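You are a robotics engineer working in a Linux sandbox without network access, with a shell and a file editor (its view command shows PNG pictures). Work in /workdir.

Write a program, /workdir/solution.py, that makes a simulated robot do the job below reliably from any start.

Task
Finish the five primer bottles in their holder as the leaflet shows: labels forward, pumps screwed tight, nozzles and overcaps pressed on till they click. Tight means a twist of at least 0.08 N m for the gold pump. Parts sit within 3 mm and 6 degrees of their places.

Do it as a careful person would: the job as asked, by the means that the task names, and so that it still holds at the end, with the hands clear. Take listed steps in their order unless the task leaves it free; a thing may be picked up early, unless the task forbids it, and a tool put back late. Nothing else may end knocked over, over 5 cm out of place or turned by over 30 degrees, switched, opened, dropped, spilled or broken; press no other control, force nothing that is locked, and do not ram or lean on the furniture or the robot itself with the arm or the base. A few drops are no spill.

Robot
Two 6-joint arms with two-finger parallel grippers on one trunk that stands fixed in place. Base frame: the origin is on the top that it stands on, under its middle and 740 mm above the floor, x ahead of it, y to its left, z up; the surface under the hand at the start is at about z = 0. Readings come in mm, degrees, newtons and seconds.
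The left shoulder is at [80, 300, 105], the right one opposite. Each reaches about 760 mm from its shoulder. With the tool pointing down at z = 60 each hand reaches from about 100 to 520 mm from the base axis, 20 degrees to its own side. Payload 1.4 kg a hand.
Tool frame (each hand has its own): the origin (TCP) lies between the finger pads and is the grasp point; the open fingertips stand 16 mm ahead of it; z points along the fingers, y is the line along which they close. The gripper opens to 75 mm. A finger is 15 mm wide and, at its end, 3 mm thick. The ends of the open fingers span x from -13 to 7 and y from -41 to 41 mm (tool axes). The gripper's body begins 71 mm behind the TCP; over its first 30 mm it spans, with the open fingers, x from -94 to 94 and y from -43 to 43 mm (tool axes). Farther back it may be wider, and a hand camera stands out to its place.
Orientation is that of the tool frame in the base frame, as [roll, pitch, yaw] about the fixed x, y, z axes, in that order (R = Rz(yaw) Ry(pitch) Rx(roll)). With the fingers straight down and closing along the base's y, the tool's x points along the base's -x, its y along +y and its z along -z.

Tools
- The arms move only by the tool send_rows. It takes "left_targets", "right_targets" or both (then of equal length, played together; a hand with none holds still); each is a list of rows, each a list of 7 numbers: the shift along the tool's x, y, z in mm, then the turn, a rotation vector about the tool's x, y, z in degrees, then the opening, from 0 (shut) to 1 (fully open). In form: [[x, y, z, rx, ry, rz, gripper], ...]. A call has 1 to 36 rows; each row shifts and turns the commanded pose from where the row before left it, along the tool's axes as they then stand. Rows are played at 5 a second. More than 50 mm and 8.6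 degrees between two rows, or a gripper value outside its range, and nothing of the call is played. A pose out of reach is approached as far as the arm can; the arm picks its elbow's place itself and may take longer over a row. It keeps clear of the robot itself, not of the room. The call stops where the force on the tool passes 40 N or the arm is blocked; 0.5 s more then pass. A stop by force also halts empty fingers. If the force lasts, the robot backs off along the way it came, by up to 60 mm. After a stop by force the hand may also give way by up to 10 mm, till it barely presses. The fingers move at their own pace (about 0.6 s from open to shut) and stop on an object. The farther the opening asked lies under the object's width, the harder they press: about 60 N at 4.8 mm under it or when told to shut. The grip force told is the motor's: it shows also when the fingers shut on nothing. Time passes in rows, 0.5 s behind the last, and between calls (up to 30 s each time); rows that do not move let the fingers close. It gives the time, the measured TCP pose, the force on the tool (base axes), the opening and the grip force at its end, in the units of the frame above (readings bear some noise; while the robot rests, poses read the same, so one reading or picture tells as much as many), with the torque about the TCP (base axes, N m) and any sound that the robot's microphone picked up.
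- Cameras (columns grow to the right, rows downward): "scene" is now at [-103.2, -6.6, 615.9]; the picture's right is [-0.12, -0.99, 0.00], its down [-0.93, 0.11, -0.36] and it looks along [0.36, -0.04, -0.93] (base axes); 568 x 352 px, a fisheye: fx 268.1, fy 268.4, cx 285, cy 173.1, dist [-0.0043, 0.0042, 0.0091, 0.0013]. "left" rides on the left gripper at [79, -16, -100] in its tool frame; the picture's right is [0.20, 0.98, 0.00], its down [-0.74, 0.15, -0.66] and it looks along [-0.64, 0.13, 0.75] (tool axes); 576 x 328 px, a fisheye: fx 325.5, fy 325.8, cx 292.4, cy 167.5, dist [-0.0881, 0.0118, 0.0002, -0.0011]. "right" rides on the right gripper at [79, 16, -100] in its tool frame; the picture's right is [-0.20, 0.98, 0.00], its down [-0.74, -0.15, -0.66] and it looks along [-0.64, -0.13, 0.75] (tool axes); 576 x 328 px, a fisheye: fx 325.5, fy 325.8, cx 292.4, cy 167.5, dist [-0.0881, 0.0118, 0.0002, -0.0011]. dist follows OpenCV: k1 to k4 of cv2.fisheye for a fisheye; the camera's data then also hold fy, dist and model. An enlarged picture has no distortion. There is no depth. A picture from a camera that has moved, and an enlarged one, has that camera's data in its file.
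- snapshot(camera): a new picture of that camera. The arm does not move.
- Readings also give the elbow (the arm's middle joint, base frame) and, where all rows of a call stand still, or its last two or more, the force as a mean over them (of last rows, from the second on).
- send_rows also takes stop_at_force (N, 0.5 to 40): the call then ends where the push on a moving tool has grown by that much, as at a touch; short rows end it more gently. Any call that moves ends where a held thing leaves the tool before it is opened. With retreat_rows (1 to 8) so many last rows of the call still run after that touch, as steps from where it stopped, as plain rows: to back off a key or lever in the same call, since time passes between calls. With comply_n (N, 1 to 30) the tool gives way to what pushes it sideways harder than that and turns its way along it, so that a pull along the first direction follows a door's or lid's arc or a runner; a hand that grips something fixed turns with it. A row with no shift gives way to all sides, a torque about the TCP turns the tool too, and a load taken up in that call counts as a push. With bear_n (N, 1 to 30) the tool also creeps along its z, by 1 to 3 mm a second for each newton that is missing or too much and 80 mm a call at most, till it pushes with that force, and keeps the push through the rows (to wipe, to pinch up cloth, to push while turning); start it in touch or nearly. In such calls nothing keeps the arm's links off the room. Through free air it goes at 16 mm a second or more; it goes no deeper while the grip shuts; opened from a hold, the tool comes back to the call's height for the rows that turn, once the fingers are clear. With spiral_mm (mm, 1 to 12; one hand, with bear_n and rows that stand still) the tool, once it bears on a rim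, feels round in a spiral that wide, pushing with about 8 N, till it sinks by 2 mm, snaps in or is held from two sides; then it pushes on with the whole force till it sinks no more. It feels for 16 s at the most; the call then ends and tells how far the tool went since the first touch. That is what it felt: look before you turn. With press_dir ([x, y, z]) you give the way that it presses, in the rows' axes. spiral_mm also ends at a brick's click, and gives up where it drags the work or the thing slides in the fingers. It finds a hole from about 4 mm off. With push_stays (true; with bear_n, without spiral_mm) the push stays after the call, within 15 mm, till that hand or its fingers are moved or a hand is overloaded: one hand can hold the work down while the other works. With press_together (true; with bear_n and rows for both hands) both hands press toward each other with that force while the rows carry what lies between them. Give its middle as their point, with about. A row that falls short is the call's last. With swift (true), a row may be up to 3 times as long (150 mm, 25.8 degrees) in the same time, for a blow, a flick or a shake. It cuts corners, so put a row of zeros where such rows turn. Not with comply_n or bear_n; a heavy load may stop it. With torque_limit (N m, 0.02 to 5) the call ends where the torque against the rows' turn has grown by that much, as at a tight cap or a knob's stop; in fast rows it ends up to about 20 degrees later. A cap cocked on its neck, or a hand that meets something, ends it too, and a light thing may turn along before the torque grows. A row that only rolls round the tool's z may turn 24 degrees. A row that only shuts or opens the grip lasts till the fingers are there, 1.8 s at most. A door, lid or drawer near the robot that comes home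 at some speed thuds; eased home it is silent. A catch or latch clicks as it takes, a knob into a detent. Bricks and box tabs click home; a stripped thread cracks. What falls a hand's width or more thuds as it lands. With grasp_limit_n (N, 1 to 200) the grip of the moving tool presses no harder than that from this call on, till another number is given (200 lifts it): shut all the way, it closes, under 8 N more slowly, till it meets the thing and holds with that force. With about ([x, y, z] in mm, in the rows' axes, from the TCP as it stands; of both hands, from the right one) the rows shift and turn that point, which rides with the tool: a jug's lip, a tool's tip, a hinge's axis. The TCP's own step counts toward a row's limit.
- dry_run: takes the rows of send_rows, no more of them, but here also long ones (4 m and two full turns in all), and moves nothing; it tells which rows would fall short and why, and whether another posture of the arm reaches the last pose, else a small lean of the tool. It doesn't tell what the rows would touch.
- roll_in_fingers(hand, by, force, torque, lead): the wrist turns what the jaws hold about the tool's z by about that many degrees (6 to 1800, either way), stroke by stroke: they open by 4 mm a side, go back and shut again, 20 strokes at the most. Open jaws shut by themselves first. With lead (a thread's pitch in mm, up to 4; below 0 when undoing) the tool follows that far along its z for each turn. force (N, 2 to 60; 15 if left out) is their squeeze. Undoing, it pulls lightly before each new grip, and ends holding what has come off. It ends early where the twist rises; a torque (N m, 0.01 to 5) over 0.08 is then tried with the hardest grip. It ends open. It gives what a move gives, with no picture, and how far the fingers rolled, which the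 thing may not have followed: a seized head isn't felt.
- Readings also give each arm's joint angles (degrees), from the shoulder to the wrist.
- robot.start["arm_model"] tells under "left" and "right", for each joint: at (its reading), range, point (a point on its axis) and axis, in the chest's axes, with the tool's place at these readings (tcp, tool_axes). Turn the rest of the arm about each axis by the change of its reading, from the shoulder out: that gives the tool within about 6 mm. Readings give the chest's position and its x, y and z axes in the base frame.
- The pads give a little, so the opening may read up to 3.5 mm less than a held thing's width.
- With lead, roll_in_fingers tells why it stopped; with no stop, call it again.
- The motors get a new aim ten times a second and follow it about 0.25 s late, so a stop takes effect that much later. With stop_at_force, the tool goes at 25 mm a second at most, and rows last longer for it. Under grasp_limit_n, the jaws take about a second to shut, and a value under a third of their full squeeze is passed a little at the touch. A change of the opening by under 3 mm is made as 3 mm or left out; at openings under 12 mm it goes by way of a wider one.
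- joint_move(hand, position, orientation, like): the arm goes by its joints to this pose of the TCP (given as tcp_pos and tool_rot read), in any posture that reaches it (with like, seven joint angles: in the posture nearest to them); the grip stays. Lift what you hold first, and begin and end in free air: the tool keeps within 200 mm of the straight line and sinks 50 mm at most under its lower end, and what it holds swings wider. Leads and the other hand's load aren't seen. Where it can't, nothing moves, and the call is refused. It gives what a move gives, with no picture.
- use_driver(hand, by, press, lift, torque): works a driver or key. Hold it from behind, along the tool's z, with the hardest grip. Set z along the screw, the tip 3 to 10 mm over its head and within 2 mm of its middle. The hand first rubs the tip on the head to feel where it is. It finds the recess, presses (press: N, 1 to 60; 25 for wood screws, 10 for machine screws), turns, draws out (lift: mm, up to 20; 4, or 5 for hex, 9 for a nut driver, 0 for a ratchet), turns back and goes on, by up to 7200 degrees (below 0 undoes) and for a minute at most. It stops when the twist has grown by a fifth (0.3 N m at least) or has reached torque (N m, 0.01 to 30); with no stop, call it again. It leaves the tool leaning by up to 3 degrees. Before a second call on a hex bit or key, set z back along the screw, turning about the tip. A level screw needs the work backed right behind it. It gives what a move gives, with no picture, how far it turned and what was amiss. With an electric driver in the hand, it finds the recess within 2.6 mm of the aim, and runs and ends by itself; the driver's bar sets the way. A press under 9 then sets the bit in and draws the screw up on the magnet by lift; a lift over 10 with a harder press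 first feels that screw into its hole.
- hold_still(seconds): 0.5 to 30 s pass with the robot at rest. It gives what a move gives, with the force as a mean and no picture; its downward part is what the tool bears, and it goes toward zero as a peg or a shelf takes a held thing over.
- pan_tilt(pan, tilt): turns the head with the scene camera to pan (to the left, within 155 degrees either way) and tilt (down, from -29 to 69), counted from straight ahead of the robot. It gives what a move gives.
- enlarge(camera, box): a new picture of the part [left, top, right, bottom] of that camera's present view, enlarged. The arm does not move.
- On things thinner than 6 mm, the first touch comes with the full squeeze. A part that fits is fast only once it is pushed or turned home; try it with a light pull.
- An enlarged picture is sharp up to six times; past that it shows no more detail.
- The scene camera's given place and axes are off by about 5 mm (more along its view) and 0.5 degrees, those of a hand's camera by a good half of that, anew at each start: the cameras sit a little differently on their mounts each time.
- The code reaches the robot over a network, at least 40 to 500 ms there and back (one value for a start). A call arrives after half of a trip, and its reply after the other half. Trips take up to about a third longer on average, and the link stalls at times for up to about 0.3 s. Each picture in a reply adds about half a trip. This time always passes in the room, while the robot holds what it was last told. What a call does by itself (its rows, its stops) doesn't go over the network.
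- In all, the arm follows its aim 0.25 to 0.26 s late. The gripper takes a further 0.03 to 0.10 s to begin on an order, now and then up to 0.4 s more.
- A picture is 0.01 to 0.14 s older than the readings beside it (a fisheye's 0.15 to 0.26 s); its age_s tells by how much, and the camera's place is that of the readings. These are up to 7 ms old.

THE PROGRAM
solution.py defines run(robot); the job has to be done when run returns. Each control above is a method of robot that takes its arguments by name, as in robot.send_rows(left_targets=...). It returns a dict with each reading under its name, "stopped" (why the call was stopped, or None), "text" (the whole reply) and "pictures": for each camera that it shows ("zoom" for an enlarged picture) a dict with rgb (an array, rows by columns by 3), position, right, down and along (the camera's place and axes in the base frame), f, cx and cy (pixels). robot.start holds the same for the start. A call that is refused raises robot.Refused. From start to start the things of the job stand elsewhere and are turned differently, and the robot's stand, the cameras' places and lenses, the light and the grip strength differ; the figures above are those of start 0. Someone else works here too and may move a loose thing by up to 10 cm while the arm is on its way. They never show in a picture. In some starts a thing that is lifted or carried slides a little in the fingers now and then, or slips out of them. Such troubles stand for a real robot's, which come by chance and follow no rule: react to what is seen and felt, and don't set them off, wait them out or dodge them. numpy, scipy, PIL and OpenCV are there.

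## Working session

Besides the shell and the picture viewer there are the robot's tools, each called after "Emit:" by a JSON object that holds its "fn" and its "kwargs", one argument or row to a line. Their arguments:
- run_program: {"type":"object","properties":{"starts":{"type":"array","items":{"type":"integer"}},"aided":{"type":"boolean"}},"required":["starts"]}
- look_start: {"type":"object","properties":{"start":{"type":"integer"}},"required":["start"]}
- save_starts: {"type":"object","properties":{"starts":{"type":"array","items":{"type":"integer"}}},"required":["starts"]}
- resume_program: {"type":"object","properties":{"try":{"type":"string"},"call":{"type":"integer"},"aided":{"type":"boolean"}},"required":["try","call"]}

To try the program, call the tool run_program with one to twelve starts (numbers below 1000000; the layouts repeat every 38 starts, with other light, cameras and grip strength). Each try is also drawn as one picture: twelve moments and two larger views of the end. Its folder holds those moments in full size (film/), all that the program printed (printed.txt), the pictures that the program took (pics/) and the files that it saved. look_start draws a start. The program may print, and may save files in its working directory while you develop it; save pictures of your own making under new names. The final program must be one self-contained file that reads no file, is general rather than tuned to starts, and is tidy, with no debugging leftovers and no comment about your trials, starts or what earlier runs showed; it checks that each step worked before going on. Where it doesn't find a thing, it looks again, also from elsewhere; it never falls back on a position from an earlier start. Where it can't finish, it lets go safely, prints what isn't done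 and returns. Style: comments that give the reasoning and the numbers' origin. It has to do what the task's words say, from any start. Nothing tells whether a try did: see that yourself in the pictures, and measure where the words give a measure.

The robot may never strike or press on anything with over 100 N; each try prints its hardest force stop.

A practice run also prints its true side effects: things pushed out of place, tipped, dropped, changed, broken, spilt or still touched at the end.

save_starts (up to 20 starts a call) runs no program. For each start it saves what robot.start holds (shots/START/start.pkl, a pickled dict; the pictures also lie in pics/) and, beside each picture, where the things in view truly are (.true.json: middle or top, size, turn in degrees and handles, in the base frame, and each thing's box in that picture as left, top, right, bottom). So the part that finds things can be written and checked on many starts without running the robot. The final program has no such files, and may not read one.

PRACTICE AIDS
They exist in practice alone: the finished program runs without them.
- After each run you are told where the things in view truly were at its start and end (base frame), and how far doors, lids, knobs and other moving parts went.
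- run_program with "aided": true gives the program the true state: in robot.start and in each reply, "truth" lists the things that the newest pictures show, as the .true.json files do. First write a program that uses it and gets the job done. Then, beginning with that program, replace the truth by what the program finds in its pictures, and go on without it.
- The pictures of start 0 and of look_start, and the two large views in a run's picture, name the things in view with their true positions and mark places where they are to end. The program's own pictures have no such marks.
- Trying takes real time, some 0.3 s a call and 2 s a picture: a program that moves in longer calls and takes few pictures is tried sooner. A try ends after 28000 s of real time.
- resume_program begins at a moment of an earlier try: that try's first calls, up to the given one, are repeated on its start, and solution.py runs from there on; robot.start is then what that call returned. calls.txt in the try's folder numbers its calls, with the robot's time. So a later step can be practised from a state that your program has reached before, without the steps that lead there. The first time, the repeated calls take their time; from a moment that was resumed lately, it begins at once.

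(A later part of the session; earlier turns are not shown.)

```bash
cd /workdir/dev; cat src/pa_job.py
```

```text
# ======================================================================================
# The job
# ======================================================================================

STEPS = ("bottle", "pump", "nozzle", "overcap")  # the leaflet's order: all five of each in turn
EASY, FAIR = 8.0, 4.5  # scores of moves that leave room for errors of some millimetres, and of about one
MOST_STEPS = 120       # twenty are needed if no part has to be put aside or turned over
MOST_SETBACKS = 12     # in a row, with no part gone home in between


class Job:
    def __init__(self, robot):
        self.rig = Rig(robot)
        self.holder = None
        self.counts = [0] * 5     # how many parts are home at each pocket, from the left
        self.stacks = [None] * 5  # each bottle with these parts, as one thing
        self.doubtful = []        # pockets at which a part may have been left on its seat, but not home
        self.stale = True         # whether the loose parts have to be looked for
        self.setbacks = 0         # since the last part went home
        self.tried = []           # the moves that were begun and did not bring a part home
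        self.checks_left = 2      # of the row of bare bottles

    # ---- what is where

    def kind_for(self, pocket):
        return STEPS[self.counts[pocket]] if self.counts[pocket] else COLOURS[pocket]

    def open_pockets(self):
        return [k for k, count in enumerate(self.counts) if count == min(self.counts)]

    def base(self, pocket):
        return self.stacks[pocket] or self.holder

    def floor(self, pocket):
        return self.holder.pose @ shift(0, PITCH * (2 - pocket), POCKET_FLOOR)

    def seat(self, pocket):
        """Where the pocket's next part is to be let go."""
        return raised(self.floor(pocket), {**SEATS, "pump": PUMP_LOOSE}.get(self.kind_for(pocket), 0.0))

    def loose(self, *kinds):
        """The loose parts of these kinds (or of all), from the left."""
        parts = [thing for thing in self.rig.things if thing.kind in (kinds or KINDS)]
        return sorted(parts, key=lambda part: -part.middle[1])

    def record(self, pocket, part):
        """The part is home, and from now on one with its bottle."""
        self.counts[pocket] += 1
        stack = Thing("stack", self.floor(pocket), stack_pieces(COLOURS[pocket], self.counts[pocket]))
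        self.rig.things = self.rig.besides(part, self.stacks[pocket]) + [stack]
        self.stacks[pocket], self.doubtful, self.setbacks = stack, [], 0

    def find_fittings(self, pan, tilt):
        """Find the fixed things with the head turned so. Gives a calibration on them, or None."""
        rig = self.rig
        rig.head_error = np.eye(4)
        rig.turn_head(pan, tilt)
        view = rig.look(None, slab((200, 400), (-430, 530), (0,)).corners)
        self.holder = holder = find_holder([view])
        holder.pose = Fit([view], holder, [], (10, 10, 0.01, 0.01, 0.01, 3), reach=8).pose
        rack = Thing("rack", holder.pose @ shift(60, -240))  # the two are bolted down together
        rig.things = [holder, rack, Thing("pole", np.eye(4)), *(Thing("foot", shift(*arm_base(side))) for side in (1, -1)),
                      *(Thing("other", holder.pose, pieces) for pieces in FITTINGS)]
        calibration = Calibration(rig, [holder, rack])
        for pan in (30, 0, -30):
            rig.turn_head(pan, tilt)
            calibration.sight(None, rig.look(None, np.vstack([holder.corners(), rack.corners()])))
        rig.things.append(find_leaflet([view], holder))
        return calibration if len(calibration.sightings) > 1 else None

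    def prepare(self):
        """Find the fixed things, and calibrate both arms and all cameras on them."""
        self.rig.play({arm: arm.aims_along([PARKED]) for arm in self.rig.arms})
        calibration = self.find_fittings(0, 58) or self.find_fittings(20, 52) or self.find_fittings(-20, 64)
        if calibration is None:
            raise Trouble("the holder is not to be seen")
        for arm in self.rig.arms:
            calibration.run(arm)
            park(arm)

    def take_stock(self):
        """Forget where the loose parts were, and find them afresh."""
        former = self.loose()
        self.rig.things = self.rig.besides(*former)
        wanted = collections.Counter(kind for pocket, colour in enumerate(COLOURS)
                                     for kind in (colour, *STEPS[1:])[self.counts[pocket]:])
        survey(self.rig, self.holder, wanted, [self.kind_for(pocket) for pocket in self.open_pockets()], former)
        self.stale = False
        trace("stock", self)

    # ---- choosing the next move

    @contextlib.contextmanager
    def holder_filled(self):
        """For planning: as if all bottles stood in the holder."""
        things, stacks = self.rig.things, self.stacks
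        self.stacks = [stack or Thing("stack", self.floor(k), SHAPES[COLOURS[k]]) for k, stack in enumerate(stacks)]
        self.rig.things = self.rig.besides(*stacks) + self.stacks
        try:
            yield
        finally:
            self.rig.things, self.stacks = things, stacks

    def wiser(self, moves):
        """These moves, with those marked down that take or fit a part like one that has been tried in vain."""
        def doubt(move, other):
            grasp_twist = twist_of(move.hold @ inv(move.part.pose) @ other.part.pose @ inv(other.hold))
            if norm(grasp_twist[:3]) < 25 and norm(grasp_twist[3:]) < 25:
                return 0.5
            same_task = (move.arm, move.part.kind, move.pocket) == (other.arm, other.part.kind, other.pocket)
            return 0.75 if same_task and move.pocket is not None and move.hold[:3, 2] @ other.hold[:3, 2] > 0.98 else 1.0

        return [move._replace(score=move.score * np.prod([doubt(move, other) for other in self.tried])) for move in moves]

    def direct(self, part, pocket, known, without=()):
        return self.wiser(direct_moves(self.rig.arms, part, self.seat(pocket), self.base(pocket), pocket, known, without))

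    def relays(self, part, pockets=()):
        """Moves that put the part elsewhere, judged also by how well it can be fitted at pockets from there."""
        moves, verdicts, known = [], {}, {}
        for move in sorted(self.wiser(relay_moves(self.rig.arms, part)), key=lambda move: -move.score):
            resting = come_to_rest(part, move.goal)
            way = resting.pose[:2, 0 if stands(resting) else 2] * (part.kind in COLOURS or not stands(resting))
            key = (*np.round(resting.middle / 30), *np.round(way * 2), round(resting.axis[2]))
            if key not in verdicts and len(verdicts) < 40 and sum(score > EASY for score in verdicts.values()) < 5:
                onward = [each.score for pocket in pockets for each in self.direct(resting, pocket, known, [part])]
                if part.kind != "pump" and not stands(resting):
                    onward.append(0.7 * righting(self.rig.arms, part, resting, known))
                verdicts[key] = max(onward, default=0.0) if pockets else ease(self.rig.arms, resting, [part])
            moves.append(move._replace(score=jointly(move.score, max(verdicts.get(key, 0.0), 0.5))))
        return moves

    def in_the_way(self):
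        """Parts that lie on the holder, or so near to it that its bottles would hem them in."""
        for part in self.loose():
            gap = self.holder.pieces[0].distance(apply(inv(self.holder.pose), part.corners() * (1, 1, 0) + 5 * UP)).min()
            if gap < -2:
                yield part
            elif gap < 80 and part.kind not in COLOURS and min(self.counts) == 0:
                with self.holder_filled():
                    later = ease(self.rig.arms, part)
                if later < FAIR and ease(self.rig.arms, part) > 1.25 * later:
                    yield part

    def hindrances(self, part):
        """The loose parts without which this one would be easier to take."""
        near = sorted(self.loose(), key=lambda other: other.distance(apply(part.pose, part.skin)).min())
        near, before = [other for other in near if other is not part][:5], ease(self.rig.arms, part)
        for count in range(1, len(near) + 1):
            if before < FAIR and ease(self.rig.arms, part, near[:count]) > before + 2:
                return near[:count][::-1]
        return []

    def ways_to_free(self, part, moves):
        """Lists of moves: the fair ones among these, those that make room round the part, and the rest."""
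        yield [move for move in moves if move.score >= FAIR]
        for other in self.hindrances(part):
            yield self.relays(other)
        yield [move for move in moves if move.score < FAIR]

    def options(self):
        """Lists of possible moves, those that are preferred first."""
        for part in self.in_the_way():
            yield from self.ways_to_free(part, self.relays(part))
        pockets, known, moves = self.open_pockets(), {}, collections.defaultdict(list)
        # Parts from the left go to pockets on the left, so that mostly one arm reaches both.
        pairs = sorted((abs(rank - order) * (part.kind not in COLOURS), order, rank, part, pocket)
                       for order, pocket in enumerate(pockets)
                       for rank, part in enumerate(self.loose(self.kind_for(pocket))))
        for *_, part, pocket in pairs:
            direct = self.direct(part, pocket, known)
            yield [move for move in direct if move.score >= EASY]
            moves[part] += [move for move in direct if move.score < EASY]
        for part in moves:  # a second grasp has its risks, too
            relays = self.relays(part, [pocket for *_, other, pocket in pairs if other is part][:2])
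            moves[part] += [move._replace(score=0.75 * move.score) for move in relays]
            yield [move for move in moves[part] if move.score >= FAIR]
        for part in moves:
            yield from self.ways_to_free(part, [move for move in moves[part] if move.score < FAIR])

    def approach(self, moves):
        """The best of these moves that can be made, or None."""
        return approach(sorted(moves, key=lambda move: -move.score + 0.5 * move.arm.parked))

    # ---- doing it

    def find_on_seat(self, pocket):
        """Look from a few sides whether the pocket's next part sits on its seat, and if so, get it home."""
        part, base = Thing(self.kind_for(pocket), self.seat(pocket)), self.base(pocket)
        self.rig.things = [thing for thing in self.rig.things if thing.kind not in KINDS or not overlap(thing, part)] + [part]
        grip = GRIPS[part.kind][0]
        moves = [Move(score, arm, part, grip, hold, part.pose, pocket) for arm in self.rig.arms
                 for group in grasps(arm, part, grip) for score, hold in group if abs(hold[0, 2]) < 0.45]
        for _ in range(3):
            move = self.approach(moves)
            if move is None:
                break
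            fitting = Fitting(move.arm, part, base, move.goal)
            try:
                fitting.find_on_seat()
            except Trouble:
                moves = [other for other in moves if angle_between(other.hold[1, :3], move.hold[1, :3]) > 50]
            else:
                return self.finish(move, fitting)
        self.rig.things.remove(part)

    def finish(self, move, fitting):
        """See to it that a part that sits on its seat is home."""
        part, self.doubtful = move.part, [move.pocket]
        if part.kind in COLOURS:
            if not fitting.is_home(3.5):
                self.doubtful = []
                raise Trouble(f"the {part.kind} bottle does not sit in its pocket")
        elif part.kind == "pump":
            Screwing(self.rig, fitting.base, part).run()
        else:  # it may have snapped on before, and then stays silent
            grasp(move)
            try:
                fitting.press()
            finally:
                let_go(move.arm, 25)
            if not fitting.is_home(4.5):  # it has had twice the force that it needs, unless it sits askew
                raise Trouble(f"the {part.kind} is not all the way down")
        self.record(move.pocket, part)

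    def fit(self, move):
        """Bring the held part home."""
        base = self.base(move.pocket)
        fitting = Fitting(move.arm, move.part, base, carry_over(move.arm, base, move.goal))
        self.doubtful = [move.pocket]
        if move.part.kind not in ("nozzle", "overcap"):
            fitting.insert()
            self.finish(move, fitting)
        elif fitting.press_on() and fitting.is_home(2.2):  # a loose nozzle stands 3 mm higher or more
            self.record(move.pocket, move.part)
        else:
            raise Trouble(f"the {move.part.kind} did not snap on")

    def looks_right(self, stack):
        """Whether the head's camera sees the bottle with its parts where it should stand, label forward."""
        others = self.rig.besides(stack)
        for tilt in (55, 45):
            self.rig.turn_head(heading(stack.middle), tilt)
            view = self.rig.look(None, around(stack.middle, 110))
            with contextlib.suppress(Trouble):
                seen = stack.at(measure(view, stack, others, 4, (2, 2, 2, 0.5, 0.5, 1)))
                trace("label", label_evidence(view, seen, others))
                if norm(seen.middle - stack.middle) < 7 and label_evidence(view, seen, others) > 0:
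                    return True
        return False

    def check_bottles(self):
        """Before the pumps go on, a bottle that does not look right can still count as loose again."""
        self.free_hands()
        self.checks_left -= 1
        for pocket, stack in enumerate(self.stacks):
            if not self.looks_right(stack):
                self.rig.things.remove(stack)
                self.stacks[pocket], self.counts[pocket] = None, 0
        if min(self.counts) == 0:
            raise Trouble("a bottle does not stand in its pocket with its label forward")
        self.checks_left = 0

    def step(self):
        """Get one part home, or at least nearer to that."""
        trace("step", self)
        if self.doubtful:
            return self.find_on_seat(self.doubtful.pop())
        if self.counts == [1] * 5 and self.checks_left:
            self.check_bottles()
        if self.stale:
            self.take_stock()
        move = next(filter(None, map(self.approach, self.options())), None)
        if move is None:
            self.doubtful = self.open_pockets()
            raise Trouble(f"no {STEPS[min(self.counts)]} can be taken")
        trace("move", self, move, move.pocket)
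        self.tried.append(move._replace(part=move.part.at(move.part.pose)))
        if still_suits(move):
            pick(move)
            if move.pocket is None:
                put_down(move.arm, [move.goal])
            else:
                self.fit(move)
                self.tried.pop()

    def free_hands(self):
        """Put down what a hand still holds, and draw both arms back."""
        for arm in self.rig.arms:
            if not arm.parked:
                relax(arm)
                if arm.held and holds(arm, arm.grip):
                    self.doubtful = []
                    with contextlib.suppress(Trouble):
                        rise(arm, max(OVER_PARTS - arm.held.corners()[:, 2].min(), 5))
                    put_down(arm)
                else:
                    with contextlib.suppress(Trouble):
                        let_go(arm, 30)
                park(arm)

    def work(self):
        for _ in range(MOST_STEPS):
            if min(self.counts) == len(STEPS) or self.setbacks > MOST_SETBACKS:
                return
            try:
                if self.stale:
                    self.free_hands()
                self.step()
            except Exception as trouble:  # whatever went wrong, the hands must not stay as they are
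                print(f"Looking again, as {trouble}.")
                trace("trouble", self, trouble)
                self.setbacks += 1
                self.stale = True

    def report(self):
        faults = [f"the {colour} bottle is not in the holder" if count == 0 else f"the {colour} bottle has no {STEPS[count]}"
                  for colour, count in zip(COLOURS, self.counts) if count < len(STEPS)]
        faults += [f"the {colour} bottle does not look right" for colour, stack in zip(COLOURS, self.stacks)
                   if stack and not self.looks_right(stack)]
        faults += [f"the {arm.name} hand is not clear" for arm in self.rig.arms if not arm.parked]
        print("Not done: " + "; ".join(faults) + "." if faults else "All five bottles are finished.")

    def run(self):
        try:
            self.prepare()
        except Trouble as trouble:
            print(f"Cannot begin, as {trouble}.")
        else:
            self.work()
        self.wind_up()

    def wind_up(self):
        for _ in range(3):
            with contextlib.suppress(Trouble):
                self.free_hands()
        self.report()


def run(robot):
    Job(robot).run()
```

```bash
cd /workdir/dev; cat src/p9_handling.py
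```

```text
# ======================================================================================
# Taking a part and putting it down
# ======================================================================================

def look_at(arm, point, radius=62.0):
    """A close view; a field of this size is still sharp, yet does not resolve the glossy rims."""
    return arm.rig.look(arm, around(point, radius))


def measure(view, thing, others, reach, spread, twists=(0.0,), pivot=None):
    """A thing's pose in a view, if it lies within reach mm of where it was thought to be."""
    starts = (thing.pose, locate(view, thing, others, reach, twists))
    fit = max((Fit([view], thing, others, spread, reach=7, pivot=pivot, start=start) for start in starts),
              key=lambda each: each.score)
    trace("measure", view, thing, fit, others)
    if fit.score < 0.55 or fit.count < 25 or fit.seen < 0.2 * (thing.kind in KINDS):
        raise Trouble(f"the {thing.kind} is not where it should be")
    return fit.pose


def remeasure(view, part, others, reach):
    """Measure a loose part anew. The bench fixes its height and tilt."""
    twists = (0, -7, 7) if part.kind in COLOURS or not stands(part) else (0,)
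    on_bench = part.corners()[:, 2].min() < 4 and not 0.1 < abs(part.axis[2]) < 0.99
    rest = (0.7, 0.4, 0.4) if on_bench else (3, 4, 4)
    part.pose = measure(view, part, others, reach, (reach, reach, *rest, 8), twists)


def inspect(arm, part):
    """Measure the part with the hand's camera, and also those that the fingers have to pass."""
    view = look_at(arm, part.middle, 74)
    others = arm.rig.besides(part)
    try:
        remeasure(view, part, others, 12.0)
    except Trouble:  # it may have been pushed, or rest otherwise than it seemed from afar
        found = [each for odd in (False, True) for each in find_parts([view], {part.kind: 1}, others, odd)]
        if found:
            part.pose, part.ends_known = max(found, key=lambda each: each.quality).pose, False
        remeasure(view, part, others, 4.0 if found else 36.0)
    tell_way_round(view, part, others)
    for other in others:
        if other.kind in KINDS and other.distance(apply(part.pose, part.skin)).min() < 35:
            with contextlib.suppress(Trouble):
                remeasure(view, other, arm.rig.besides(other), 4.0)


def slid_poses(view, part, others, axes, pivot):
    """The likeliest few poses of a part that may have slid and swung between the pads."""
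    slides, found = np.array([(x, 0, z) for x in range(-16, 17) for z in range(-8, 23)]) @ axes.T, []
    for tilt in range(-48, 49, 4):
        guess = part.at(moved(part.pose, np.r_[0, 0, 0, tilt * axes[:, 1]], pivot))
        outline = Outline(view, guess, others, count=120, plain=True)
        if len(outline.points) > 10:
            scores = outline.agreement(view.project(outline.points[:, None] + slides) - outline.pixels[:, None])
            found.append((scores.max(), shift(*slides[scores.argmax()]) @ guess.pose))
    return [pose for _, pose in sorted(found, key=lambda each: -each[0])[:6]]


def measure_hold(arm, view):
    """Measure how the held part sits. The pads centre it and keep it square to them, but it may slide."""
    part, axes = arm.held, arm.pose[:3, :3]
    pivot, others = part.point(arm.grip.height), arm.rig.besides(part)

    def fitted(pose, spread):
        return Fit([view], part.at(pose), others, spread, reach=7, axes=axes, pivot=pivot, plain=True)

    fit = fitted(part.pose, (1.5, 0.3, 1.5, 0.7, 3, 1.5))
    if (not fit.count or in_sight(view.eye, apply(part.pose, part.skin), others).mean() < 0.4) and holds(arm, arm.grip):
        return  # something stands before it; it is measured again before it is let go
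    if fit.score < 0.9:
        # The wide search may find something by chance, so it has to match clearly better.
        fits = [fitted(pose, (2, 0.3, 2, 0.7, 4, 1.5)) for pose in slid_poses(view, part, others, axes, pivot)]
        fit = max([fit] + fits, key=lambda each: each.score - 0.06 * (each is not fit))
    trace("hold", view, part, fit, others)
    if fit.score < 0.65:
        raise Trouble(f"the {part.kind} is not in the fingers as it should be")
    part.pose, arm.hold = fit.pose, inv(arm.pose) @ fit.pose


def holds(arm, grip):
    """The pads give a little, so the opening reads up to 3.5 mm less than the part's width."""
    return max(grip.width - 4.5, 1.0) < arm.width < grip.width + 1.5


def vantage(move):
    """The tool's pose from which to measure the part: right before the grasp or, if it is hidden from there, near to that."""
    arm, part, T = move.arm, move.part, move.part.pose @ inv(move.hold)
    points, others = apply(part.pose, part.skin), arm.rig.besides(part)
    best, most = None, 0.25
    for yaw, swing in sorted(itertools.product(range(-180, 180, 30), range(-60, 61, 20)), key=norm):
        pose = drawn_back(moved(T, (0, 0, 0, 0, 0, yaw), T[:3, 3]) @ turn("y", swing), HOVER + min(norm((yaw, swing)), 60))
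        if yaw == swing == 0 or rate(arm, [pose[None]], move.grip.opening)[0] > 3:
            shown = in_sight((pose @ arm.mount)[:3, 3], points, others).mean()
            if shown > 0.6:
                return pose
            if shown > most:
                best, most = pose, shown + 0.1
    if best is None:
        raise NoWay(f"the {part.kind} is hidden from all sides")
    return best


def approach(moves):
    """Bring the hand before the part for the first of these moves that the arm can make. Gives that, or None."""
    failed = collections.defaultdict(list)
    for move in moves:
        arm, T = move.arm, move.part.pose @ inv(move.hold)
        if len(failed[arm]) < 40 and not any(abs(arm.inverse(T) - q).max() < 7 for q in failed[arm]):
            take_turn(arm)
            arm.opening = move.grip.opening
            try:
                travel(arm, arm.inverse(vantage(move)), onward=[drawn_back(T, HOVER), drawn_back(T, -3)])
                return move
            except NoWay:
                failed[arm].append(arm.inverse(T))
    return None


def grasp(move):
    """Go in from before the part, and shut the fingers on it."""
    arm, part, grip = move.arm, move.part, move.grip
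    T = part.pose @ inv(move.hold)
    if norm(twist_of(inv(arm.pose) @ T)[3:]) > 15:
        travel(arm, arm.inverse(drawn_back(T, HOVER)))
    steer(arm, drawn_back(T, 35), 1.5)
    steer(arm, T, 0.8)
    set_opening(arm, 0.0, grasp_limit_n=grip.squeeze)
    trace("gripped", arm)
    if not holds(arm, grip):
        raise Trouble(f"the fingers did not get hold of the {part.kind}")
    hold = inv(arm.pose) @ part.pose
    hold[1, 3] -= apply(hold, (0, 0, grip.height))[1]
    arm.held, arm.grip, arm.hold = part, grip, aligned(hold, hold[:3, 2] * (1, 0, 1), apply(hold, (0, 0, grip.height)))


def still_suits(move):
    """Measure the part from close by, and tell whether the move can be made as planned."""
    arm, part = move.arm, move.part
    believed = part.at(part.pose)
    inspect(arm, part)
    if 6 < norm(part.middle - believed.middle) < 15:
        steer(arm, shift(*part.middle - believed.middle) @ arm.pose, 3.0)
        inspect(arm, part)
    change = motion_between(believed.pose, part.pose, believed.middle)
    return (norm(change[:3]) < 15 and norm(change[3:]) < 60
            and rate_grasps(arm, part, move.grip, (part.pose @ inv(move.hold))[None])[0] > -1)


def pick(move):
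    grasp(move)
    rise(move.arm, 30)
    measure_hold(move.arm, look_at(move.arm, move.part.middle))


def let_go(arm, height):
    """Open a little and draw back straight up."""
    opening, arm.held = min(arm.width + 12, FULL_OPENING), None
    set_opening(arm, opening)
    rise(arm, height)


def bring(arm, goals, height):
    """Carry the held part to that height over the first of these goals that the arm can get to."""
    for goal in goals[:12]:
        T = goal @ inv(arm.hold)
        with contextlib.suppress(NoWay):
            travel(arm, reachable(arm, raised(T, height)), onward=[raised(T, -3)])
            return goal
    raise Trouble(f"the {arm.held.kind} cannot be brought there as it is held")


def put_down(arm, wished=()):
    """Put the held part on the bench: in the wished pose if there is one, else wherever there is room."""
    part = arm.held
    others = sorted(rests(arm, part, arm.grip, arm.hold, free_spots(arm.rig)), key=lambda each: -each[0])
    T = bring(arm, [*wished, *(pose for _, pose in others)], 35) @ inv(arm.hold)
    try:
        measure_hold(arm, look_at(arm, part.middle))
    finally:  # a part that cannot be made out is lowered all the same, by feel
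        T = raised(T, max(-apply(T @ arm.hold, part.skin)[:, 2].min(), 2 - lowest(arm, arm.inverse(T))))
        try:
            steer(arm, raised(T, 5), 1.5)
            go_through(arm, line(arm.pose, raised(T, -1), 3.0))
        except Blocked:
            relax(arm)
        let_go(arm, 35)
    part.pose = come_to_rest(part, part.pose).pose


# ======================================================================================
# Fitting the parts
# ======================================================================================

# The height of each part's lower end over the bottle's, once it is home; measured in pictures.
SEATS = {"pump": 9.75, "nozzle": 89.5, "overcap": 79.3}
PUMP_LOOSE, THREAD_PITCH = 16.2, 3.2  # an unscrewed pump rests on the thread, two turns higher


def stack_pieces(colour, count):
    """What shows of a bottle and the parts on it; count is 1 for the bare bottle."""
    body, neck, mouth, *labels = SHAPES[colour]
    _, step, stem, _, _, nozzle, overcap = (piece.raised(height) for kind, height in SEATS.items() for piece in SHAPES[kind])
    # The collar's side mirrors the bottle, so only its upper rim makes a sure edge.
    collar = [lathe([(12.45, 52.3), (12.45, 67)], "gold", traced=False).raised(SEATS["pump"]),
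              lathe([(12.5, 66), (12.5, 68.8), (12.1, 69.2)], "gold").raised(SEATS["pump"])]
    return [body, *labels] + ([neck, mouth], [*collar, step, stem], [*collar, step, nozzle], [*collar, overcap])[count - 1]


def carry_over(arm, base, seat):
    """Carry the held part to just above its seat on base. Gives the seat, turned as suits the arm best."""
    # A pump may be let go a little early, as it drops the rest of the way.
    goals, scores = seatings(arm, arm.held, arm.hold, seat, base, least_gap=-2.0 if arm.held.kind == "pump" else 0.0)
    order = np.argsort(-scores)
    return bring(arm, goals[order[scores[order] > -1]], STROKES[arm.held.kind] + 16)


class Fitting:
    """Brings a part to its seat on base, which is the holder or a bottle in it."""

    def __init__(self, arm, part, base, seat):
        self.arm, self.part, self.base, self.seat = arm, part, base, seat
        self.error = np.eye(4)  # by which base and seat seem to be displaced, to the arm as it now stands
        self.stroke = STROKES[part.kind]

    def tool(self, height):
        """The tool's pose that holds the part so high over its seat."""
        return raised(self.error @ self.seat @ inv(self.arm.hold), height)

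    def height(self):
        return self.part.pose[2, 3] - (self.error @ self.seat)[2, 3]

    def find_base(self, view, pivot):
        """Measure where base seems to be. Tells whether it is seen there; if not, what is known so far has to do."""
        try:
            seen = measure(view, self.base.at(self.error @ self.base.pose), self.arm.rig.besides(self.base),
                           4, (2, 2, 1, 0.3, 0.3, 0.7), pivot=pivot)
        except Trouble:
            return False
        self.error = seen @ inv(self.base.pose)
        return True

    def find_on_seat(self):
        """Measure the part, which is not held and should be on its seat; gives its twist from there."""
        self.part.pose = self.error @ self.seat
        pivot = self.part.point(GRIPS[self.part.kind][0].height)
        view = look_at(self.arm, pivot, 75)
        self.find_base(view, pivot)
        others = self.arm.rig.besides(self.part, self.base) + [self.base.at(self.error @ self.base.pose)]
        self.part.pose = measure(view, self.part.at(self.error @ self.seat), others, 8, (0.7, 0.7, 6, 2, 2, 3), pivot=pivot)
        return twist_of(inv(self.error @ self.seat) @ self.part.pose)

    def is_home(self, tolerance):
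        """Look whether the part, which has been let go, is within so many mm of its seat."""
        off = self.find_on_seat()
        trace("seated", off)
        return norm(off[:3]) < tolerance and norm(off[3:]) < 6

    def line_up(self, look_height, *heights, lead=0.0):
        """Look from look_height, and then bring the part to these heights, true to the axis at lead over its end.

        Part and base are measured in one picture, so that what is left of the arm's errors drops out.
        Tells whether base was seen in its place.
        """
        arm, part, entry = self.arm, self.part, apply(self.seat, (0, 0, self.stroke))
        steer(arm, self.tool(look_height), 4.0)
        view = look_at(arm, (entry + part.middle) / 2, 55 + part.radius * 0.8)
        measure_hold(arm, view)
        found = self.find_base(view, entry)
        for height in heights:
            steer(arm, self.tool(height), 0.9 if part.kind == "pump" else 0.6, point=apply(arm.hold, (0, 0, lead)))
        return found

    def lower(self):
        """Aim up to 6 mm past the seat. The arm gives by 1 to 3 mm for each newton, so the force grows gently."""
        arm, start = self.arm, self.height()
        heights = np.linspace(start, -6, int((start + 6) / 3.5) + 2)[1:]
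        for some in np.array_split(heights, max(len(heights) // 3, 1)):
            reply = arm.rig.play({arm: aims_for(arm, [self.tool(height) for height in some])})
            trace("push", some[-1], self.height(), reply[arm.name + "_ft_force"][2], 0)
            if reply["stopped"] or reply[arm.name + "_ft_force"][2] > 12:
                break
        relax(arm)

    def insert(self):
        """Lower the held bottle or pump till it rests on its seat, and let go."""
        for _ in range(3):
            self.line_up(self.stroke + 13, self.stroke + 4)
            with contextlib.suppress(Blocked):
                if self.part.kind == "pump":  # the thin tube finds its way, but the collar has little play
                    self.line_up(20, 14, lead=52)
                self.lower()
                if abs(self.height()) < 4:
                    return let_go(self.arm, 30)
            relax(self.arm)
        raise Trouble(f"the {self.part.kind} does not go in")

    def press(self, wary=False):
        """Press the held nozzle or overcap till it snaps on, which takes 10 to 19 N. Tells whether it did.

        Under the load the wrist gives way sideways, too, so each stride aims anew at the axis. With the
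        gears' flex, the part seems 2 mm over its seat at 10 N, and 3 to 6 mm past it when it snaps. One
        that rests on a rim stays 2.7 mm higher, and would tip from 14 N on; wary stops before that.
        """
        arm, snaps, free_lead = self.arm, self.arm.rig.snaps, self.arm.lead
        try:
            for _ in range(30):
                reply = arm.rig.play({arm: aims_for(arm, line(arm.pose, self.tool(self.height() - 4.5), 3.0))})
                arm.lead, force = inverse(arm.side, arm.aim) - arm.read_q, reply[arm.name + "_ft_force"][2]
                trace("push", norm((self.part.pose - self.error @ self.seat)[:2, 3]) * 10, self.height(), force, arm.rig.snaps - snaps)
                most = 10 if wary and self.height() > 2.8 else 26
                if arm.rig.snaps > snaps or reply["stopped"] or force > most or self.height() < -8:
                    break
            return arm.rig.snaps > snaps
        finally:
            arm.lead = free_lead
            relax(arm)

    def press_on(self):
        """Press the held nozzle or overcap on, and let go. Tells whether it snapped.

        One that has entered takes the bottle along as it rises. So it is let go unless it is known
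        not to have entered: because it has tipped in the fingers, or the bottle has stayed down.
        """
        self.line_up(self.stroke + 13, self.stroke + 4, 7.5)  # either one meets the pump 6.3 mm over its seat
        missed = False
        try:
            for _ in range(4):
                if self.press(wary=True):
                    return True
                if not self.line_up(14, 10, 7.5):
                    return self.press()
            missed = True
            raise Trouble(f"the {self.part.kind} does not find its way on")
        finally:
            if not missed and angle_between(self.part.axis, UP) < 15:
                let_go(self.arm, 25)


class Screwing:
    """Screws a pump down from above, stroke by stroke.

    The fingers stand 44 mm off the wrist's axis, so the whole arm has to go round with them.
    """

    FINGERTIPS = 67.0  # over the bottle's lower end: on the collar, loose or tight, and clear of the shoulder
    OPENING = 50.0  # on their way back the fingers stray by up to 8 mm

    def __init__(self, rig, stack, pump):
        self.rig, self.stack, self.pump = rig, stack, pump
        self.point = stack.point(self.FINGERTIPS)
        self.arm = self.first = self.span = None

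    def pose(self, angle):
        """The tool's pose so far, clockwise, from where a stroke begins."""
        return hand_pose(self.point, self.first - angle, np.zeros_like(angle)) @ shift(z=-16)

    def turned(self):
        return (self.first - heading(-self.arm.pose[:3, 0]) + 60) % 360 - 60

    def strokes(self):
        """The strokes for which there is room, as (arm, first heading, span); the long and roomy ones first."""
        self.first, runs = 0.0, []
        poses = self.pose(np.arange(0, 360, 5.0))
        for arm in self.rig.arms:
            scores = rate(arm, [poses, raised(poses, 8)], self.OPENING, [self.stack, self.pump])
            for first, count in itertools.product(range(0, 72, 2), range(7, 42, 4)):
                worst = scores[(first + np.arange(count)) % 72].min()
                if worst > 0:
                    runs.append((count + 2 * min(worst, 9) + 6 * (not arm.parked), arm, -5.0 * first, 5.0 * (count - 1)))
        return [run[1:] for run in sorted(runs, key=lambda run: -run[0])]

    def approach(self):
        for self.arm, self.first, self.span in self.strokes()[:60:3]:
            take_turn(self.arm)
            self.arm.opening = self.OPENING
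            with contextlib.suppress(NoWay):
                travel(self.arm, reachable(self.arm, raised(self.pose(0), 42)),
                       onward=self.pose(np.linspace(0, self.span + 3, 7)))
                return
        raise Trouble("no hand has room to turn the pump")

    def swing(self, to, sink=0.0, **options):
        angles = np.linspace(self.turned(), to, int(abs(to - self.turned()) / 7.5) + 2)[1:]
        poses = [raised(self.pose(angle), -sink * (1 + angle / 360 * THREAD_PITCH / 2)) for angle in angles]
        self.arm.lead = np.zeros(6)  # it changes all along the stroke
        return self.rig.play({self.arm: aims_for(self.arm, poses)}, **options)["stopped"]

    def run(self):
        self.approach()
        arm = self.arm
        fitting = Fitting(arm, self.pump, self.stack, raised(self.stack.pose, SEATS["pump"]))
        fitting.find_base(look_at(arm, self.stack.point(60), 70), self.point)
        self.point = apply(fitting.error, self.point)
        steer(arm, arm.forward(reachable(arm, raised(self.pose(0), 25))), 1.5)
        # The twist passes 0.08 N m some 30 degrees before a hard stop. A stop at 0.3 N m is well
        # above the wrist's friction, and counts once a fresh grip meets it again.
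        total, stops = 0.0, 0
        while stops < 2:
            if total > 1500:
                raise Trouble("the pump does not get tight")
            steer(arm, self.pose(0), 0.9)
            set_opening(arm, 0.0, grasp_limit_n=35.0)
            if not holds(arm, GRIPS["pump"][0]):
                raise Trouble("the fingers did not get hold of the pump's collar")
            stopped = self.swing(self.span, sink=2.0, torque_limit=0.3)
            trace("stroke", self.turned(), stopped)
            if stopped and "torque" not in stopped:
                raise Trouble("the hand was stopped while it turned the pump")
            stops = stops + 1 if stopped else 0
            total += max(self.turned(), 40)
            set_opening(arm, self.OPENING)
            find_aim(arm)
            if stops < 2 and self.swing(0.0):
                raise Trouble("the hand was stopped on its way back round the pump")
        rise(arm, 35)
        if total < 500 and fitting.find_on_seat()[2] > 2.5:  # it takes two turns from where it rests
            raise Trouble("the pump is stuck before it is down")
```

```bash
cd /workdir/dev; cat src/p4_robot.py; cat t74.py; cat t63.py; cat t64.py
```

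```text
# ======================================================================================
# Driving the robot
# ======================================================================================

class Trouble(Exception):
    """A step did not work out; whoever catches this looks again and tries anew."""


class NoWay(Trouble):
    """The arm cannot get there, and has not moved."""


class Blocked(Trouble):
    """The hand has met something."""


# What an arm's readings leave out: the joints' offsets, their flex in degrees per N m, the
# gears' play, and how the camera and the arm's foot sit. Means and spreads are from fits.
OFFSET, FLEX, PLAY, MOUNT, FOOT = (slice(6 * k, 6 * k + 6) for k in range(5))
ERROR_MEAN = np.r_[[0] * 6, 0, 0.05, 0.15, 0.2, 1.0, 0, 0.1, 0.04, 0.04, 0.04, 0.04, 0.08, [0] * 12]
ERROR_SPREAD = np.r_[1.8, 1.5, 1.8, 2.2, 2.0, 3.0, 0.01, 0.07, 0.15, 0.4, 0.7, 0.1, [0.06] * 6,
                     [2.5] * 3, [0.3] * 3, 8, 5, 2.5, 0.3, 0.7, 0.01]


class Arm:
    """One arm. Poses and joint angles are the true ones unless they are called read or aim."""

    def __init__(self, rig, name):
        self.rig, self.name, self.side = rig, name, 1 if name == "left" else -1
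        self.read = rig.tool_reading(name)
        self.aim, self.aim_known = self.read, False
        self.given_mount = inv(self.read) @ camera_pose(rig.lenses[name])
        self.play, self.motors = np.zeros(6), self.read_q
        self.lead = np.zeros(6)  # of the joints' aim over their readings, as last seen in free air
        self.opening = FULL_OPENING
        self.held = self.grip = self.hold = None  # the part in the fingers, how, and its pose in the tool's frame
        self.set_errors(ERROR_MEAN)

    def set_errors(self, errors):
        self.errors = errors
        self.mount = self.given_mount @ step(errors[MOUNT])
        self.foot = moved(np.eye(4), errors[FOOT], arm_base(self.side))

    def bias(self, q):
        """True less read joint angles."""
        return self.errors[OFFSET] + self.errors[FLEX] * gravity_torques(self.side, q) - self.errors[PLAY] * self.play

    def frames(self, q):
        return [self.foot @ frame for frame in link_poses(self.side, q)]

    def forward(self, q):
        return self.foot @ forward(self.side, q)

    def inverse(self, T):
        return inverse(self.side, inv(self.foot) @ T)

    def room(self, q):
        return joint_room(q - self.errors[OFFSET])

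    @property
    def read_q(self):
        return inverse(self.side, self.read)

    @property
    def q(self):
        return self.read_q + self.bias(self.read_q)

    @property
    def pose(self):
        return self.forward(self.q)

    @property
    def width(self):
        return self.rig.readings[self.name + "_gripper_width"]

    @property
    def parked(self):
        return abs(self.read_q - PARKED).max() < 12

    def note(self, read):
        """Take a new reading of the tool's pose."""
        self.read = read
        self.motors_at(self.read_q)
        if self.held:
            self.held.pose = self.pose @ self.hold

    def motors_at(self, q):
        """Keep track of the side of its play on which each gear lies."""
        self.play = np.clip(self.play + (q - self.motors) / np.maximum(self.errors[PLAY], 0.03), -1, 1)
        self.motors = q

    def body(self, with_camera=True, q=None):
        q = self.q if q is None else q
        hand = hand_pieces(self.width) + CAMERA_PIECES[self.side] * with_camera
        return [Thing("robot", self.forward(q), hand)] + [
            Thing("robot", frame, pieces) for frame, pieces in zip(self.frames(q), LINK_PIECES)]

    def rows_to(self, aims):
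        rows = []
        for aim in aims:
            rows.append([*map(float, twist_of(inv(self.aim) @ aim)), self.opening / FULL_OPENING])
            self.aim, q = aim, inverse(self.side, aim)
            self.motors_at(np.clip(self.motors, q - 0.5, q + 0.5))  # friction lets them lag so much
        return rows

    def aims_along(self, corners, pace=lambda q: 1.0):
        """Aims along straight lines in joint space; pace tells which share of a row's limit each step may take."""
        aims, here = [], inverse(self.side, self.aim)
        for corner in corners:
            fine = np.linspace(here, corner, 60)
            poses = forward(self.side, fine)
            steps = inv(poses[:-1]) @ poses[1:]
            sizes = np.maximum(norm(steps[:, :3, 3], axis=1) / 48,
                               np.degrees(Rotation.from_matrix(steps[:, :3, :3]).magnitude()) / 8.2)
            run = np.r_[0, np.cumsum(sizes / pace(fine[1:]) + 1e-9)]
            at = np.interp(np.linspace(0, run[-1], int(run[-1]) + 2)[1:], run, np.linspace(0, 1, 60))
            aims += list(forward(self.side, here + at[:, None] * (corner - here)))
            here = corner
        return aims


class Rig:
    """The robot's controls, its newest readings and its cameras."""

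    def __init__(self, robot):
        self.robot, self.readings = robot, robot.start
        self.lenses = robot.start["pictures"]
        self.arms = [Arm(self, "left"), Arm(self, "right")]
        self.wood = {name: wood_colour(picture) for name, picture in self.lenses.items()}
        self.head, self.head_error = camera_pose(self.lenses["scene"]), np.eye(4)
        self.things = []  # all that is known to stand on the bench
        self.snaps = 0    # how many have been heard
        self.dice = np.random.default_rng(2)

    def tool_reading(self, name):
        T = shift(*self.readings[name + "_tcp_pos"])
        T[:3, :3] = Rotation.from_euler("xyz", self.readings[name + "_tool_rot"], degrees=True).as_matrix()
        return T

    def call(self, control, **arguments):
        try:
            reply = getattr(self.robot, control)(**arguments)
        except self.robot.Refused as refusal:
            for arm in self.arms:
                arm.aim, arm.aim_known = arm.read, False
            raise Trouble(f"{control} was refused: {refusal}") from None
        self.snaps += any(line.startswith("heard") and "snap" in line for line in reply["text"].splitlines())
        if "left_tcp_pos" in reply:
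            self.readings = reply
            for arm in self.arms:
                arm.note(self.tool_reading(arm.name))
        return reply

    def play(self, aims, **options):
        """Send each arm through its aims. Gives the last reply; after a stop the rest is dropped."""
        count = max(len(each) for each in aims.values())
        aims = {arm: list(each) + [each[-1]] * (count - len(each)) for arm, each in aims.items()}
        for first in range(0, count, 36):
            rows = {arm.name + "_targets": arm.rows_to(each[first:first + 36]) for arm, each in aims.items()}
            reply = self.call("send_rows", **rows, **options)
            if "out of reach" in reply["text"]:
                reply["stopped"] = "out of reach"
            if reply["stopped"] or "bear_n" in options or "comply_n" in options:
                for arm in aims:
                    arm.aim, arm.aim_known = arm.read, False
            if reply["stopped"]:
                break
        return reply

    def besides(self, *things):
        return [thing for thing in self.things if thing not in things]

    def turn_head(self, pan, tilt):
        self.call("pan_tilt", pan=pan, tilt=tilt)
        self.head = camera_pose(self.call("snapshot", camera="scene")["pictures"]["scene"])

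    def look(self, arm, points):
        """An enlarged view of these points, from that arm's camera or (with None) the head's."""
        name = arm.name if arm else "scene"
        lens = self.lenses[name]
        pose = arm.pose @ arm.mount if arm else self.head @ self.head_error
        pixels = fisheye_pixels(lens, apply(inv(pose), points))
        size = np.array(lens["rgb"].shape[1::-1])
        low, high = np.clip(pixels.min(0), 0, size), np.clip(pixels.max(0), 0, size)
        half = np.clip((high - low).max() / 2, 48, size / 2)  # 96 px is the sharpest enlargement
        middle = np.clip((low + high) / 2, half, size - half)
        corners = [int(round(v)) for v in (*(middle - half), *(middle + half))]
        picture = self.call("enlarge", camera=name, box=corners)["pictures"]["zoom"]
        if arm:
            arm.note(camera_pose(picture) @ inv(arm.given_mount))
            pose = arm.pose @ arm.mount
        else:
            pose = camera_pose(picture) @ self.head_error
        parts = [part for each in self.arms for part in each.body(with_camera=each is not arm)]
        return View(picture, pose, self.wood[name], parts)
from exp_self2 import *
import sys
B,F=pickle.load(open('selfq2.pkl','rb')); Qo,nbo=pickle.load(open('selfq.pkl','rb'))
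Q=np.vstack([[q for s,q,o in B],Qo[:nbo],[q for s,q,o in F],Qo[nbo:]]); nb=len(B)+nbo
fr=list(link_poses(1,Q)); tool=fr[-1]@shift(*TCP); ofr=link_poses(-1,PARKED)
hb=hand_balls(1,75.); hand=apply(tool,hb[:,:3]); links=np.concatenate([apply(fr[k],b[:,:3]) for k,b in LINK_BALLS.items() if k>1],1); lr=np.concatenate([b[:,3] for k,b in LINK_BALLS.items() if k>1])
grp=np.array([0 if b[2]>-60 else 1 if b[2]==-81 else 2 if b[0]==-44 else 3 for b in hb]+[4]*6+[5]*2+[6]*2)
allp=np.concatenate([hand,links],1); allr=np.r_[hb[:,3],lr]; nh=len(hb)
M=np.diag([1,-1,1,1.])
own={-1:hand-arm_base(1),0:apply(inv(fr[0]),hand),1:apply(inv(fr[1]),hand)}
oth={-2:allp,-1:(allp-arm_base(-1))*(1,-1,1),**{k:apply(inv(ofr[k]),allp)*(1,-1,1) for k in range(3)}}
CAP=dict(base=(-1,(2,-73,44),(2,73,44),40),sh=(0,(20,-30,100),(25,25,110),35),up=(1,(0,0,0),(0,30,270),45),fore=(2,(-60,0,50),(-60,0,245),45),pole=(-2,(25,0,18),(-175,0,588),25),pbase=(-2,(0,0,80),(20,0,20),35))
N=list(CAP); x0=np.r_[np.array([[*c[1],*c[2],c[3]] for c in CAP.values()],float).ravel(),np.zeros(7)]
def cd(p,c):
    a,u=c[:3],c[3:6]-c[:3]; w=p-a; t=np.clip(w@u/(u@u),0,1); return norm(w-t[...,None]*u,axis=-1)-c[6]
SRC=[(i,own[CAP[n][0]]) for i,n in enumerate(N) if CAP[n][0] in own]+[(i,oth[CAP[n][0]]) for i,n in enumerate(N)]
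def model(x):
    X=x[:-7].reshape(-1,7); r=allr+x[-7:][grp]; G=[];P=[];I=[]
    for i,p in SRC:
        d=cd(p,X[i])-r[:p.shape[1]]; k=d.argmin(1); G.append(d[np.arange(len(k)),k]); P.append(p[np.arange(len(k)),k]); I.append(k)
    G=np.array(G); a=G.argmin(0); j=np.arange(len(a)); return G[a,j],a,np.array(P)[a,j],np.array(I)[a,j]
W=np.r_[[.04]*(len(x0)-7),[float(sys.argv[2])]*7]; C={}
def mod(x):
    k=x.tobytes()
    if k not in C: C.clear(); C[k]=model(x)
    return C[k]
def res(x): g=mod(x)[0]; return np.r_[g[:nb],np.minimum(g[nb:],0),(x-x0)*W]
def jac(x):
    g,a,P,I=mod(x); X=x[:-7].reshape(-1,7); J=np.zeros((len(g),len(x))); cap=np.array([s[0] for s in SRC])[a]
    for i in range(len(N)):
        m=cap==i
        for j in range(7): c=X[i].copy(); c[j]+=.1; J[m,7*i+j]=(cd(P[m],c)-cd(P[m],X[i]))/.1
    J[np.arange(len(g)),len(x)-7+grp[I]]=-1
    J[nb:][g[nb:]>0]=0
    return np.vstack([J,np.diag(W)])
rng=np.random.default_rng(int(sys.argv[1])); best=None; t0=time.time()
while time.time()-t0<240:
    s=(x0 if best is None else best.x).copy()
    if best is not None: i=rng.integers(len(N)); s[7*i:7*i+7]+=rng.normal(0,(15,)*6+(5,))
    r=least_squares(res,s,jac,loss='soft_l1',f_scale=2,max_nfev=15,x_scale=10)
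    if best is None or r.cost<best.cost: best=r; print('%.0f'%r.cost,end=' ')
print(); x=best.x
for n,c in zip(N,x[:-7].reshape(-1,7)): print(n,c)
print('extra',x[-7:]); g,a,P,I=model(x); print('boundary',np.percentile(g[:nb],[0,1,5,25,50,75,95,99,100]),'free',np.percentile(g[nb:],[0,1,5]))
S=collections.defaultdict(list)
for i in range(nb): S[N[SRC[a[i]][0]],a[i]<3,grp[I[i]]].append(g[i])
for k,v in sorted(S.items()):
    if len(v)>8: print(k[0],'own' if k[1] else '',k[2],len(v),np.percentile(v,[0,10,50,90,100]))
from runner import *
import sys
run,ckn=sys.argv[1:3]
job=pickle.load(open(f'/workdir/runs/{run}/ck{ckn}.pkl','rb')); g=job.rig
print([f(p) for p in job.loose()])
for k,L in enumerate(job.options()):
    if L:
        L=sorted(L,key=lambda m:-m.score); print(k,len(L),[ (f(m.part),how(m)) for m in L[:3]])
for p in job.loose(sys.argv[3]):
  print(f(p),twist_of(p.pose),'axis',p.axis)
  for a in g.arms:
    for i,gr in enumerate(GRIPS[p.kind]):
        G=grasps(a,p,gr); print(a.name,i,len(G),max([x[0][0] for x in G],default=0))
from runner import *
import sys
run,ckn,kind=sys.argv[1:4]
job=pickle.load(open(f'/workdir/runs/{run}/ck{ckn}.pkl','rb')); g=job.rig
part=job.loose(kind)[0]
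print([ (t.kind,t.middle.round()) for t in g.things if t is not part and t.distance(part.middle[None]).min()<120])
for arm in g.arms:
  for gi,grip in enumerate(GRIPS[kind]):
    spins = heading(part.pose[2, :3]) + np.arange(0, 360, 6)
    turns, leans = (each.ravel() for each in np.meshgrid(np.arange(len(spins)), np.arange(-180, 180, 3.75)))
    poses = part.pose @ hand_pose((0, 0, grip.height), spins[turns], leans) @ shift(-grip.aside, 0, -grip.depth)
    slant = np.degrees(np.arccos(np.clip(-poses[:, 2, 2], -1, 1)))
    bank = np.degrees(np.arcsin(np.clip(abs(poses[:, 2, 1]), 0, 1)))
    tips = [(x, y * (grip.opening / 2 + 2.5), 16) for x in (FINGER_FRONT, FINGER[1, 1]) for y in (1, -1)]
    lack = np.maximum(2.2 - apply(poses, tips)[..., 2].min(-1), 0)
    upward = UP - poses[:, :3, 1] * poses[:, 2:3, 1]
    poses[:, :3, 3] += upward * (lack / np.maximum(upward[:, 2], 0.1))[:, None]
    q=arm.inverse(poses); room=arm.room(q)
    ok=(slant<70)&(bank<50)&(lack<6)&(room>-2)
    print(arm.name,gi,'n',ok.sum())
    if not ok.any(): continue
    idx=np.flatnonzero(ok); c=clearances(arm,q[idx],grip.opening,(),[part],PARKED)
    qb=arm.inverse(drawn_back(poses[idx],HOVER)); rb=arm.room(qb); qr=arm.inverse(raised(poses[idx],30)); rr=arm.room(qr)
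    cb=clearances(arm,np.nan_to_num(qb),grip.opening,(),[part],PARKED)
    fit=np.min([hand_gaps(arm, drawn_back(poses[idx], d), grip.opening, part) for d in (0,12,24,38)],0)
    s=np.minimum(np.minimum(c.min(0),room[idx]),fit*2)
    for k in np.argsort(-s)[:5]:
        i=idx[k]; print('   slant %.0f bank %.0f lack %.1f room %.1f back %.1f up %.1f fit %.1f'%(slant[i],bank[i],lack[i],room[i],rb[k],rr[k],fit[k]),'gaps',c[:,k],cb[:,k],'q',q[i].round())
```

```bash
cd /workdir/dev; cp -r src src_ctx12; grep -n '"pole"\|"foot"' src/*.py; sed -n '/^SHAPES/,/^class Thing/p' src/p1_geometry.py; cat runner.py | head -120
```

```text
src/p5_motion.py:40:    robot += [thing for thing in things if thing.kind == "pole"]
src/p7_survey.py:15:SHAPES["pole"] = [lathe([(53, 0), (53, 45)], "robot"),
src/p7_survey.py:17:SHAPES["foot"] = [slab((-37, 36), (-101, 101), (0, 8))]
src/pa_job.py:64:        rig.things = [holder, rack, Thing("pole", np.eye(4)), *(Thing("foot", shift(*arm_base(side))) for side in (1, -1)),
SHAPES = {colour: bottle_shape(colour) for colour in COLOURS}
SHAPES["pump"] = [
    lathe([(12, 52.3), (12.5, 52.8), (12.5, 68.8), (12.1, 69.2)], "gold"),  # collar
    lathe([(10.2, 69.2), (10.2, 75.3), (9.6, 75.9)], "gold"),               # the step that takes the overcap
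    lathe([(2.5, 75.9), (2.5, 85.4), (1.9, 86)], "white"),                  # stem
    lathe([(1.8, 34.2), (4.6, 41.4), (4.6, 52.3)], "white"),                # pump body
    lathe([(1.8, 0), (1.8, 34.2)], "white")]                                # dip tube
SHAPES["nozzle"] = [lathe([(7.95, 0), (7.95, 13), (6.9, 14)], "white")]
SHAPES["overcap"] = [lathe([(12.7, 0), (12.7, 29.3), (12.1, 30)], "dark")]
SHAPES["holder"] = [box((-31.8, 31.8), (-151.85, 151.85), (0, HOLDER_TOP), "slate"),
                    box((-12, 12), (-176, 176), (0, 7), "slate", traced=False)] + [
    box((-17.55, 17.55), (y - 17.55, y + 17.55), (HOLDER_TOP - 1.27,), "dark") for y in PITCH * np.arange(-2, 3)]
SHAPES["rack"] = [box((-120.1, 120.1), (-20, 20), (0, 58.1), "white"),
                  box((-144, 144), (-12, 12), (0, 7), "white", traced=False)] + [
    disc(5.74, 58.1, "dark", x=x) for x in 48.0 * np.arange(-2, 3)]


class Thing:
"""Development wrapper: logs, overlays and checkpoints around the real program."""
from exp_cal import *
import core
def f(p): return f'{p.kind}({p.middle[0]:.0f},{p.middle[1]:.0f},{p.middle[2]:.0f}|{np.degrees(np.arccos(np.clip(p.axis[2],-1,1))):.0f})'
def how(m):
    T=m.part.pose@inv(m.hold); return f'{m.arm.name[0]} slant{np.degrees(np.arccos(-T[2,2])):.0f} bank{np.degrees(np.arcsin(abs(T[2,1]))):.0f} w{m.grip.width:.0f} s{m.score:.1f}'
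class JobTracer(Tracer):
    lags=[]
    def __call__(s,what,*a):
        if what!='lag' and s.lags: log('  lags',*s.lags); s.lags.clear()
        n=s.robot.n+s.base; g=s.g; t=f"[{n} {g.readings['clock']:.0f}s {time.time()-s.t0:.0f}r]"
        if what=='move':
            m=a[1]; log('==',t,f(m.part),how(m),'->',a[2] if a[2] is not None else f(m.part.at(m.goal)),a[0].counts)
        elif what=='step': checkpoint(a[0],g,f'ck{n}.pkl'); log('checkpoint',n)
        elif what=='stock': log('stock',t,[f(p)+f'{getattr(p,"quality",0):.2f}' for p in a[0].loose()])
        elif what=='trouble': log('!!',t,a[1],'|',brief(s.robot.last)[:300]); log(''.join(traceback.format_tb(a[1].__traceback__)[1:]).replace('/workdir/dev/','').replace('\n   ','')[:900])
        elif what=='lag': s.lags.append(round(a[0]))
        elif what=='push': log(f'  [{n}] push aim {a[0]:.0f} left {a[1]:.1f} force {a[2]:.1f}','SNAP'*a[3])
        else: Tracer.__call__(s,what,*a)
class Listening(Logged):
    def __getattr__(s,name):
        fn=Logged.__getattr__(s,name)
        def call(**k):
            r=fn(**k); b=brief(r) if name!='dry_run' else ''
            if (r['stopped'] and 'torque' not in r['stopped']) or ('heard' in b and 'snap' not in b): log(f'  [{s.n}] ~~',name,b[:300])
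            return r
        return call
def go(robot,ck=None,prep=None):
    robot=Listening(robot); robot.views=[]; keep_cases()
    try:
        if ck:
            job=pickle.load(open(ck,'rb')); g=job.rig; g.robot=robot; g.readings=robot.start
        else: job=Job(robot); g=job.rig
        record_views(g,robot); tr=JobTracer(g,robot); tr.t0=time.time(); tr.base=int(ck.split('ck')[-1][:-4]) if ck else 0
        if prep: prep(job)
        (job.work(),job.wind_up()) if ck else job.run()
    finally: robot.save(views=robot.views); pickle.dump(CASES,open('cases.pkl','wb'))
CASES=[]
def freeze(things): return [(t.kind,t.pose.copy(),None if t.kind in SHAPES else t.pieces) for t in things]
def keep_cases():
    m0,h0=core.measure,core.measure_hold
    def measure(view,thing,others,*a,**k):
        CASES.append(dict(what='measure',n=view.n,thing=freeze([thing])[0],others=freeze([o for o in others if norm(o.middle-thing.middle)<o.radius+260]),a=a,k=k)); return m0(view,thing,others,*a,**k)
    def measure_hold(arm,view,*a,**k):
        p=arm.held; CASES.append(dict(what='hold',n=view.n,thing=freeze([p])[0],others=freeze([o for o in arm.rig.besides(p) if norm(o.middle-p.middle)<o.radius+400]),tool=arm.pose,grip=GRIPS[p.kind].index(arm.grip) if arm.grip in GRIPS[p.kind] else 0)); return h0(arm,view,*a,**k)
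    core.measure,core.measure_hold=measure,measure_hold
def load_cases(run,pick=lambda c:True):
    d=f'/workdir/runs/{run}'; cs=[c for c in pickle.load(open(d+'/cases.pkl','rb')) if pick(c)]
    for c in cs:
        v=load_view(d,c['n']); yield dict(c,view=v,thing=Thing(*c['thing']),others=[Thing(*o) for o in c['others']],run=run)
_L={}
def load_view(d,n):
    if d not in _L: _L.clear(); _L[d]=({e['n']:e for e in load_run(d) if 'refused' not in e},{r['n']:r for r in pickle.load(open(d+'/extra.pkl','rb'))['views']})
    lg,vs=_L[d]; r=vs[n]; parts=[]
    for side,q,foot,w,cam in r['bodies']:
        parts+=[Thing('robot',foot@forward(side,q),hand_pieces(w)+CAMERA_PIECES[side]*cam)]+[Thing('robot',foot@f,p) for f,p in zip(link_poses(side,q),LINK_PIECES)]
    v=View(rgb(lg[n]['pics']['zoom']),r['pose'],r['wood'],parts); v.__dict__.update({k:x for k,x in r.items() if k not in('pose','wood')}); return v
```

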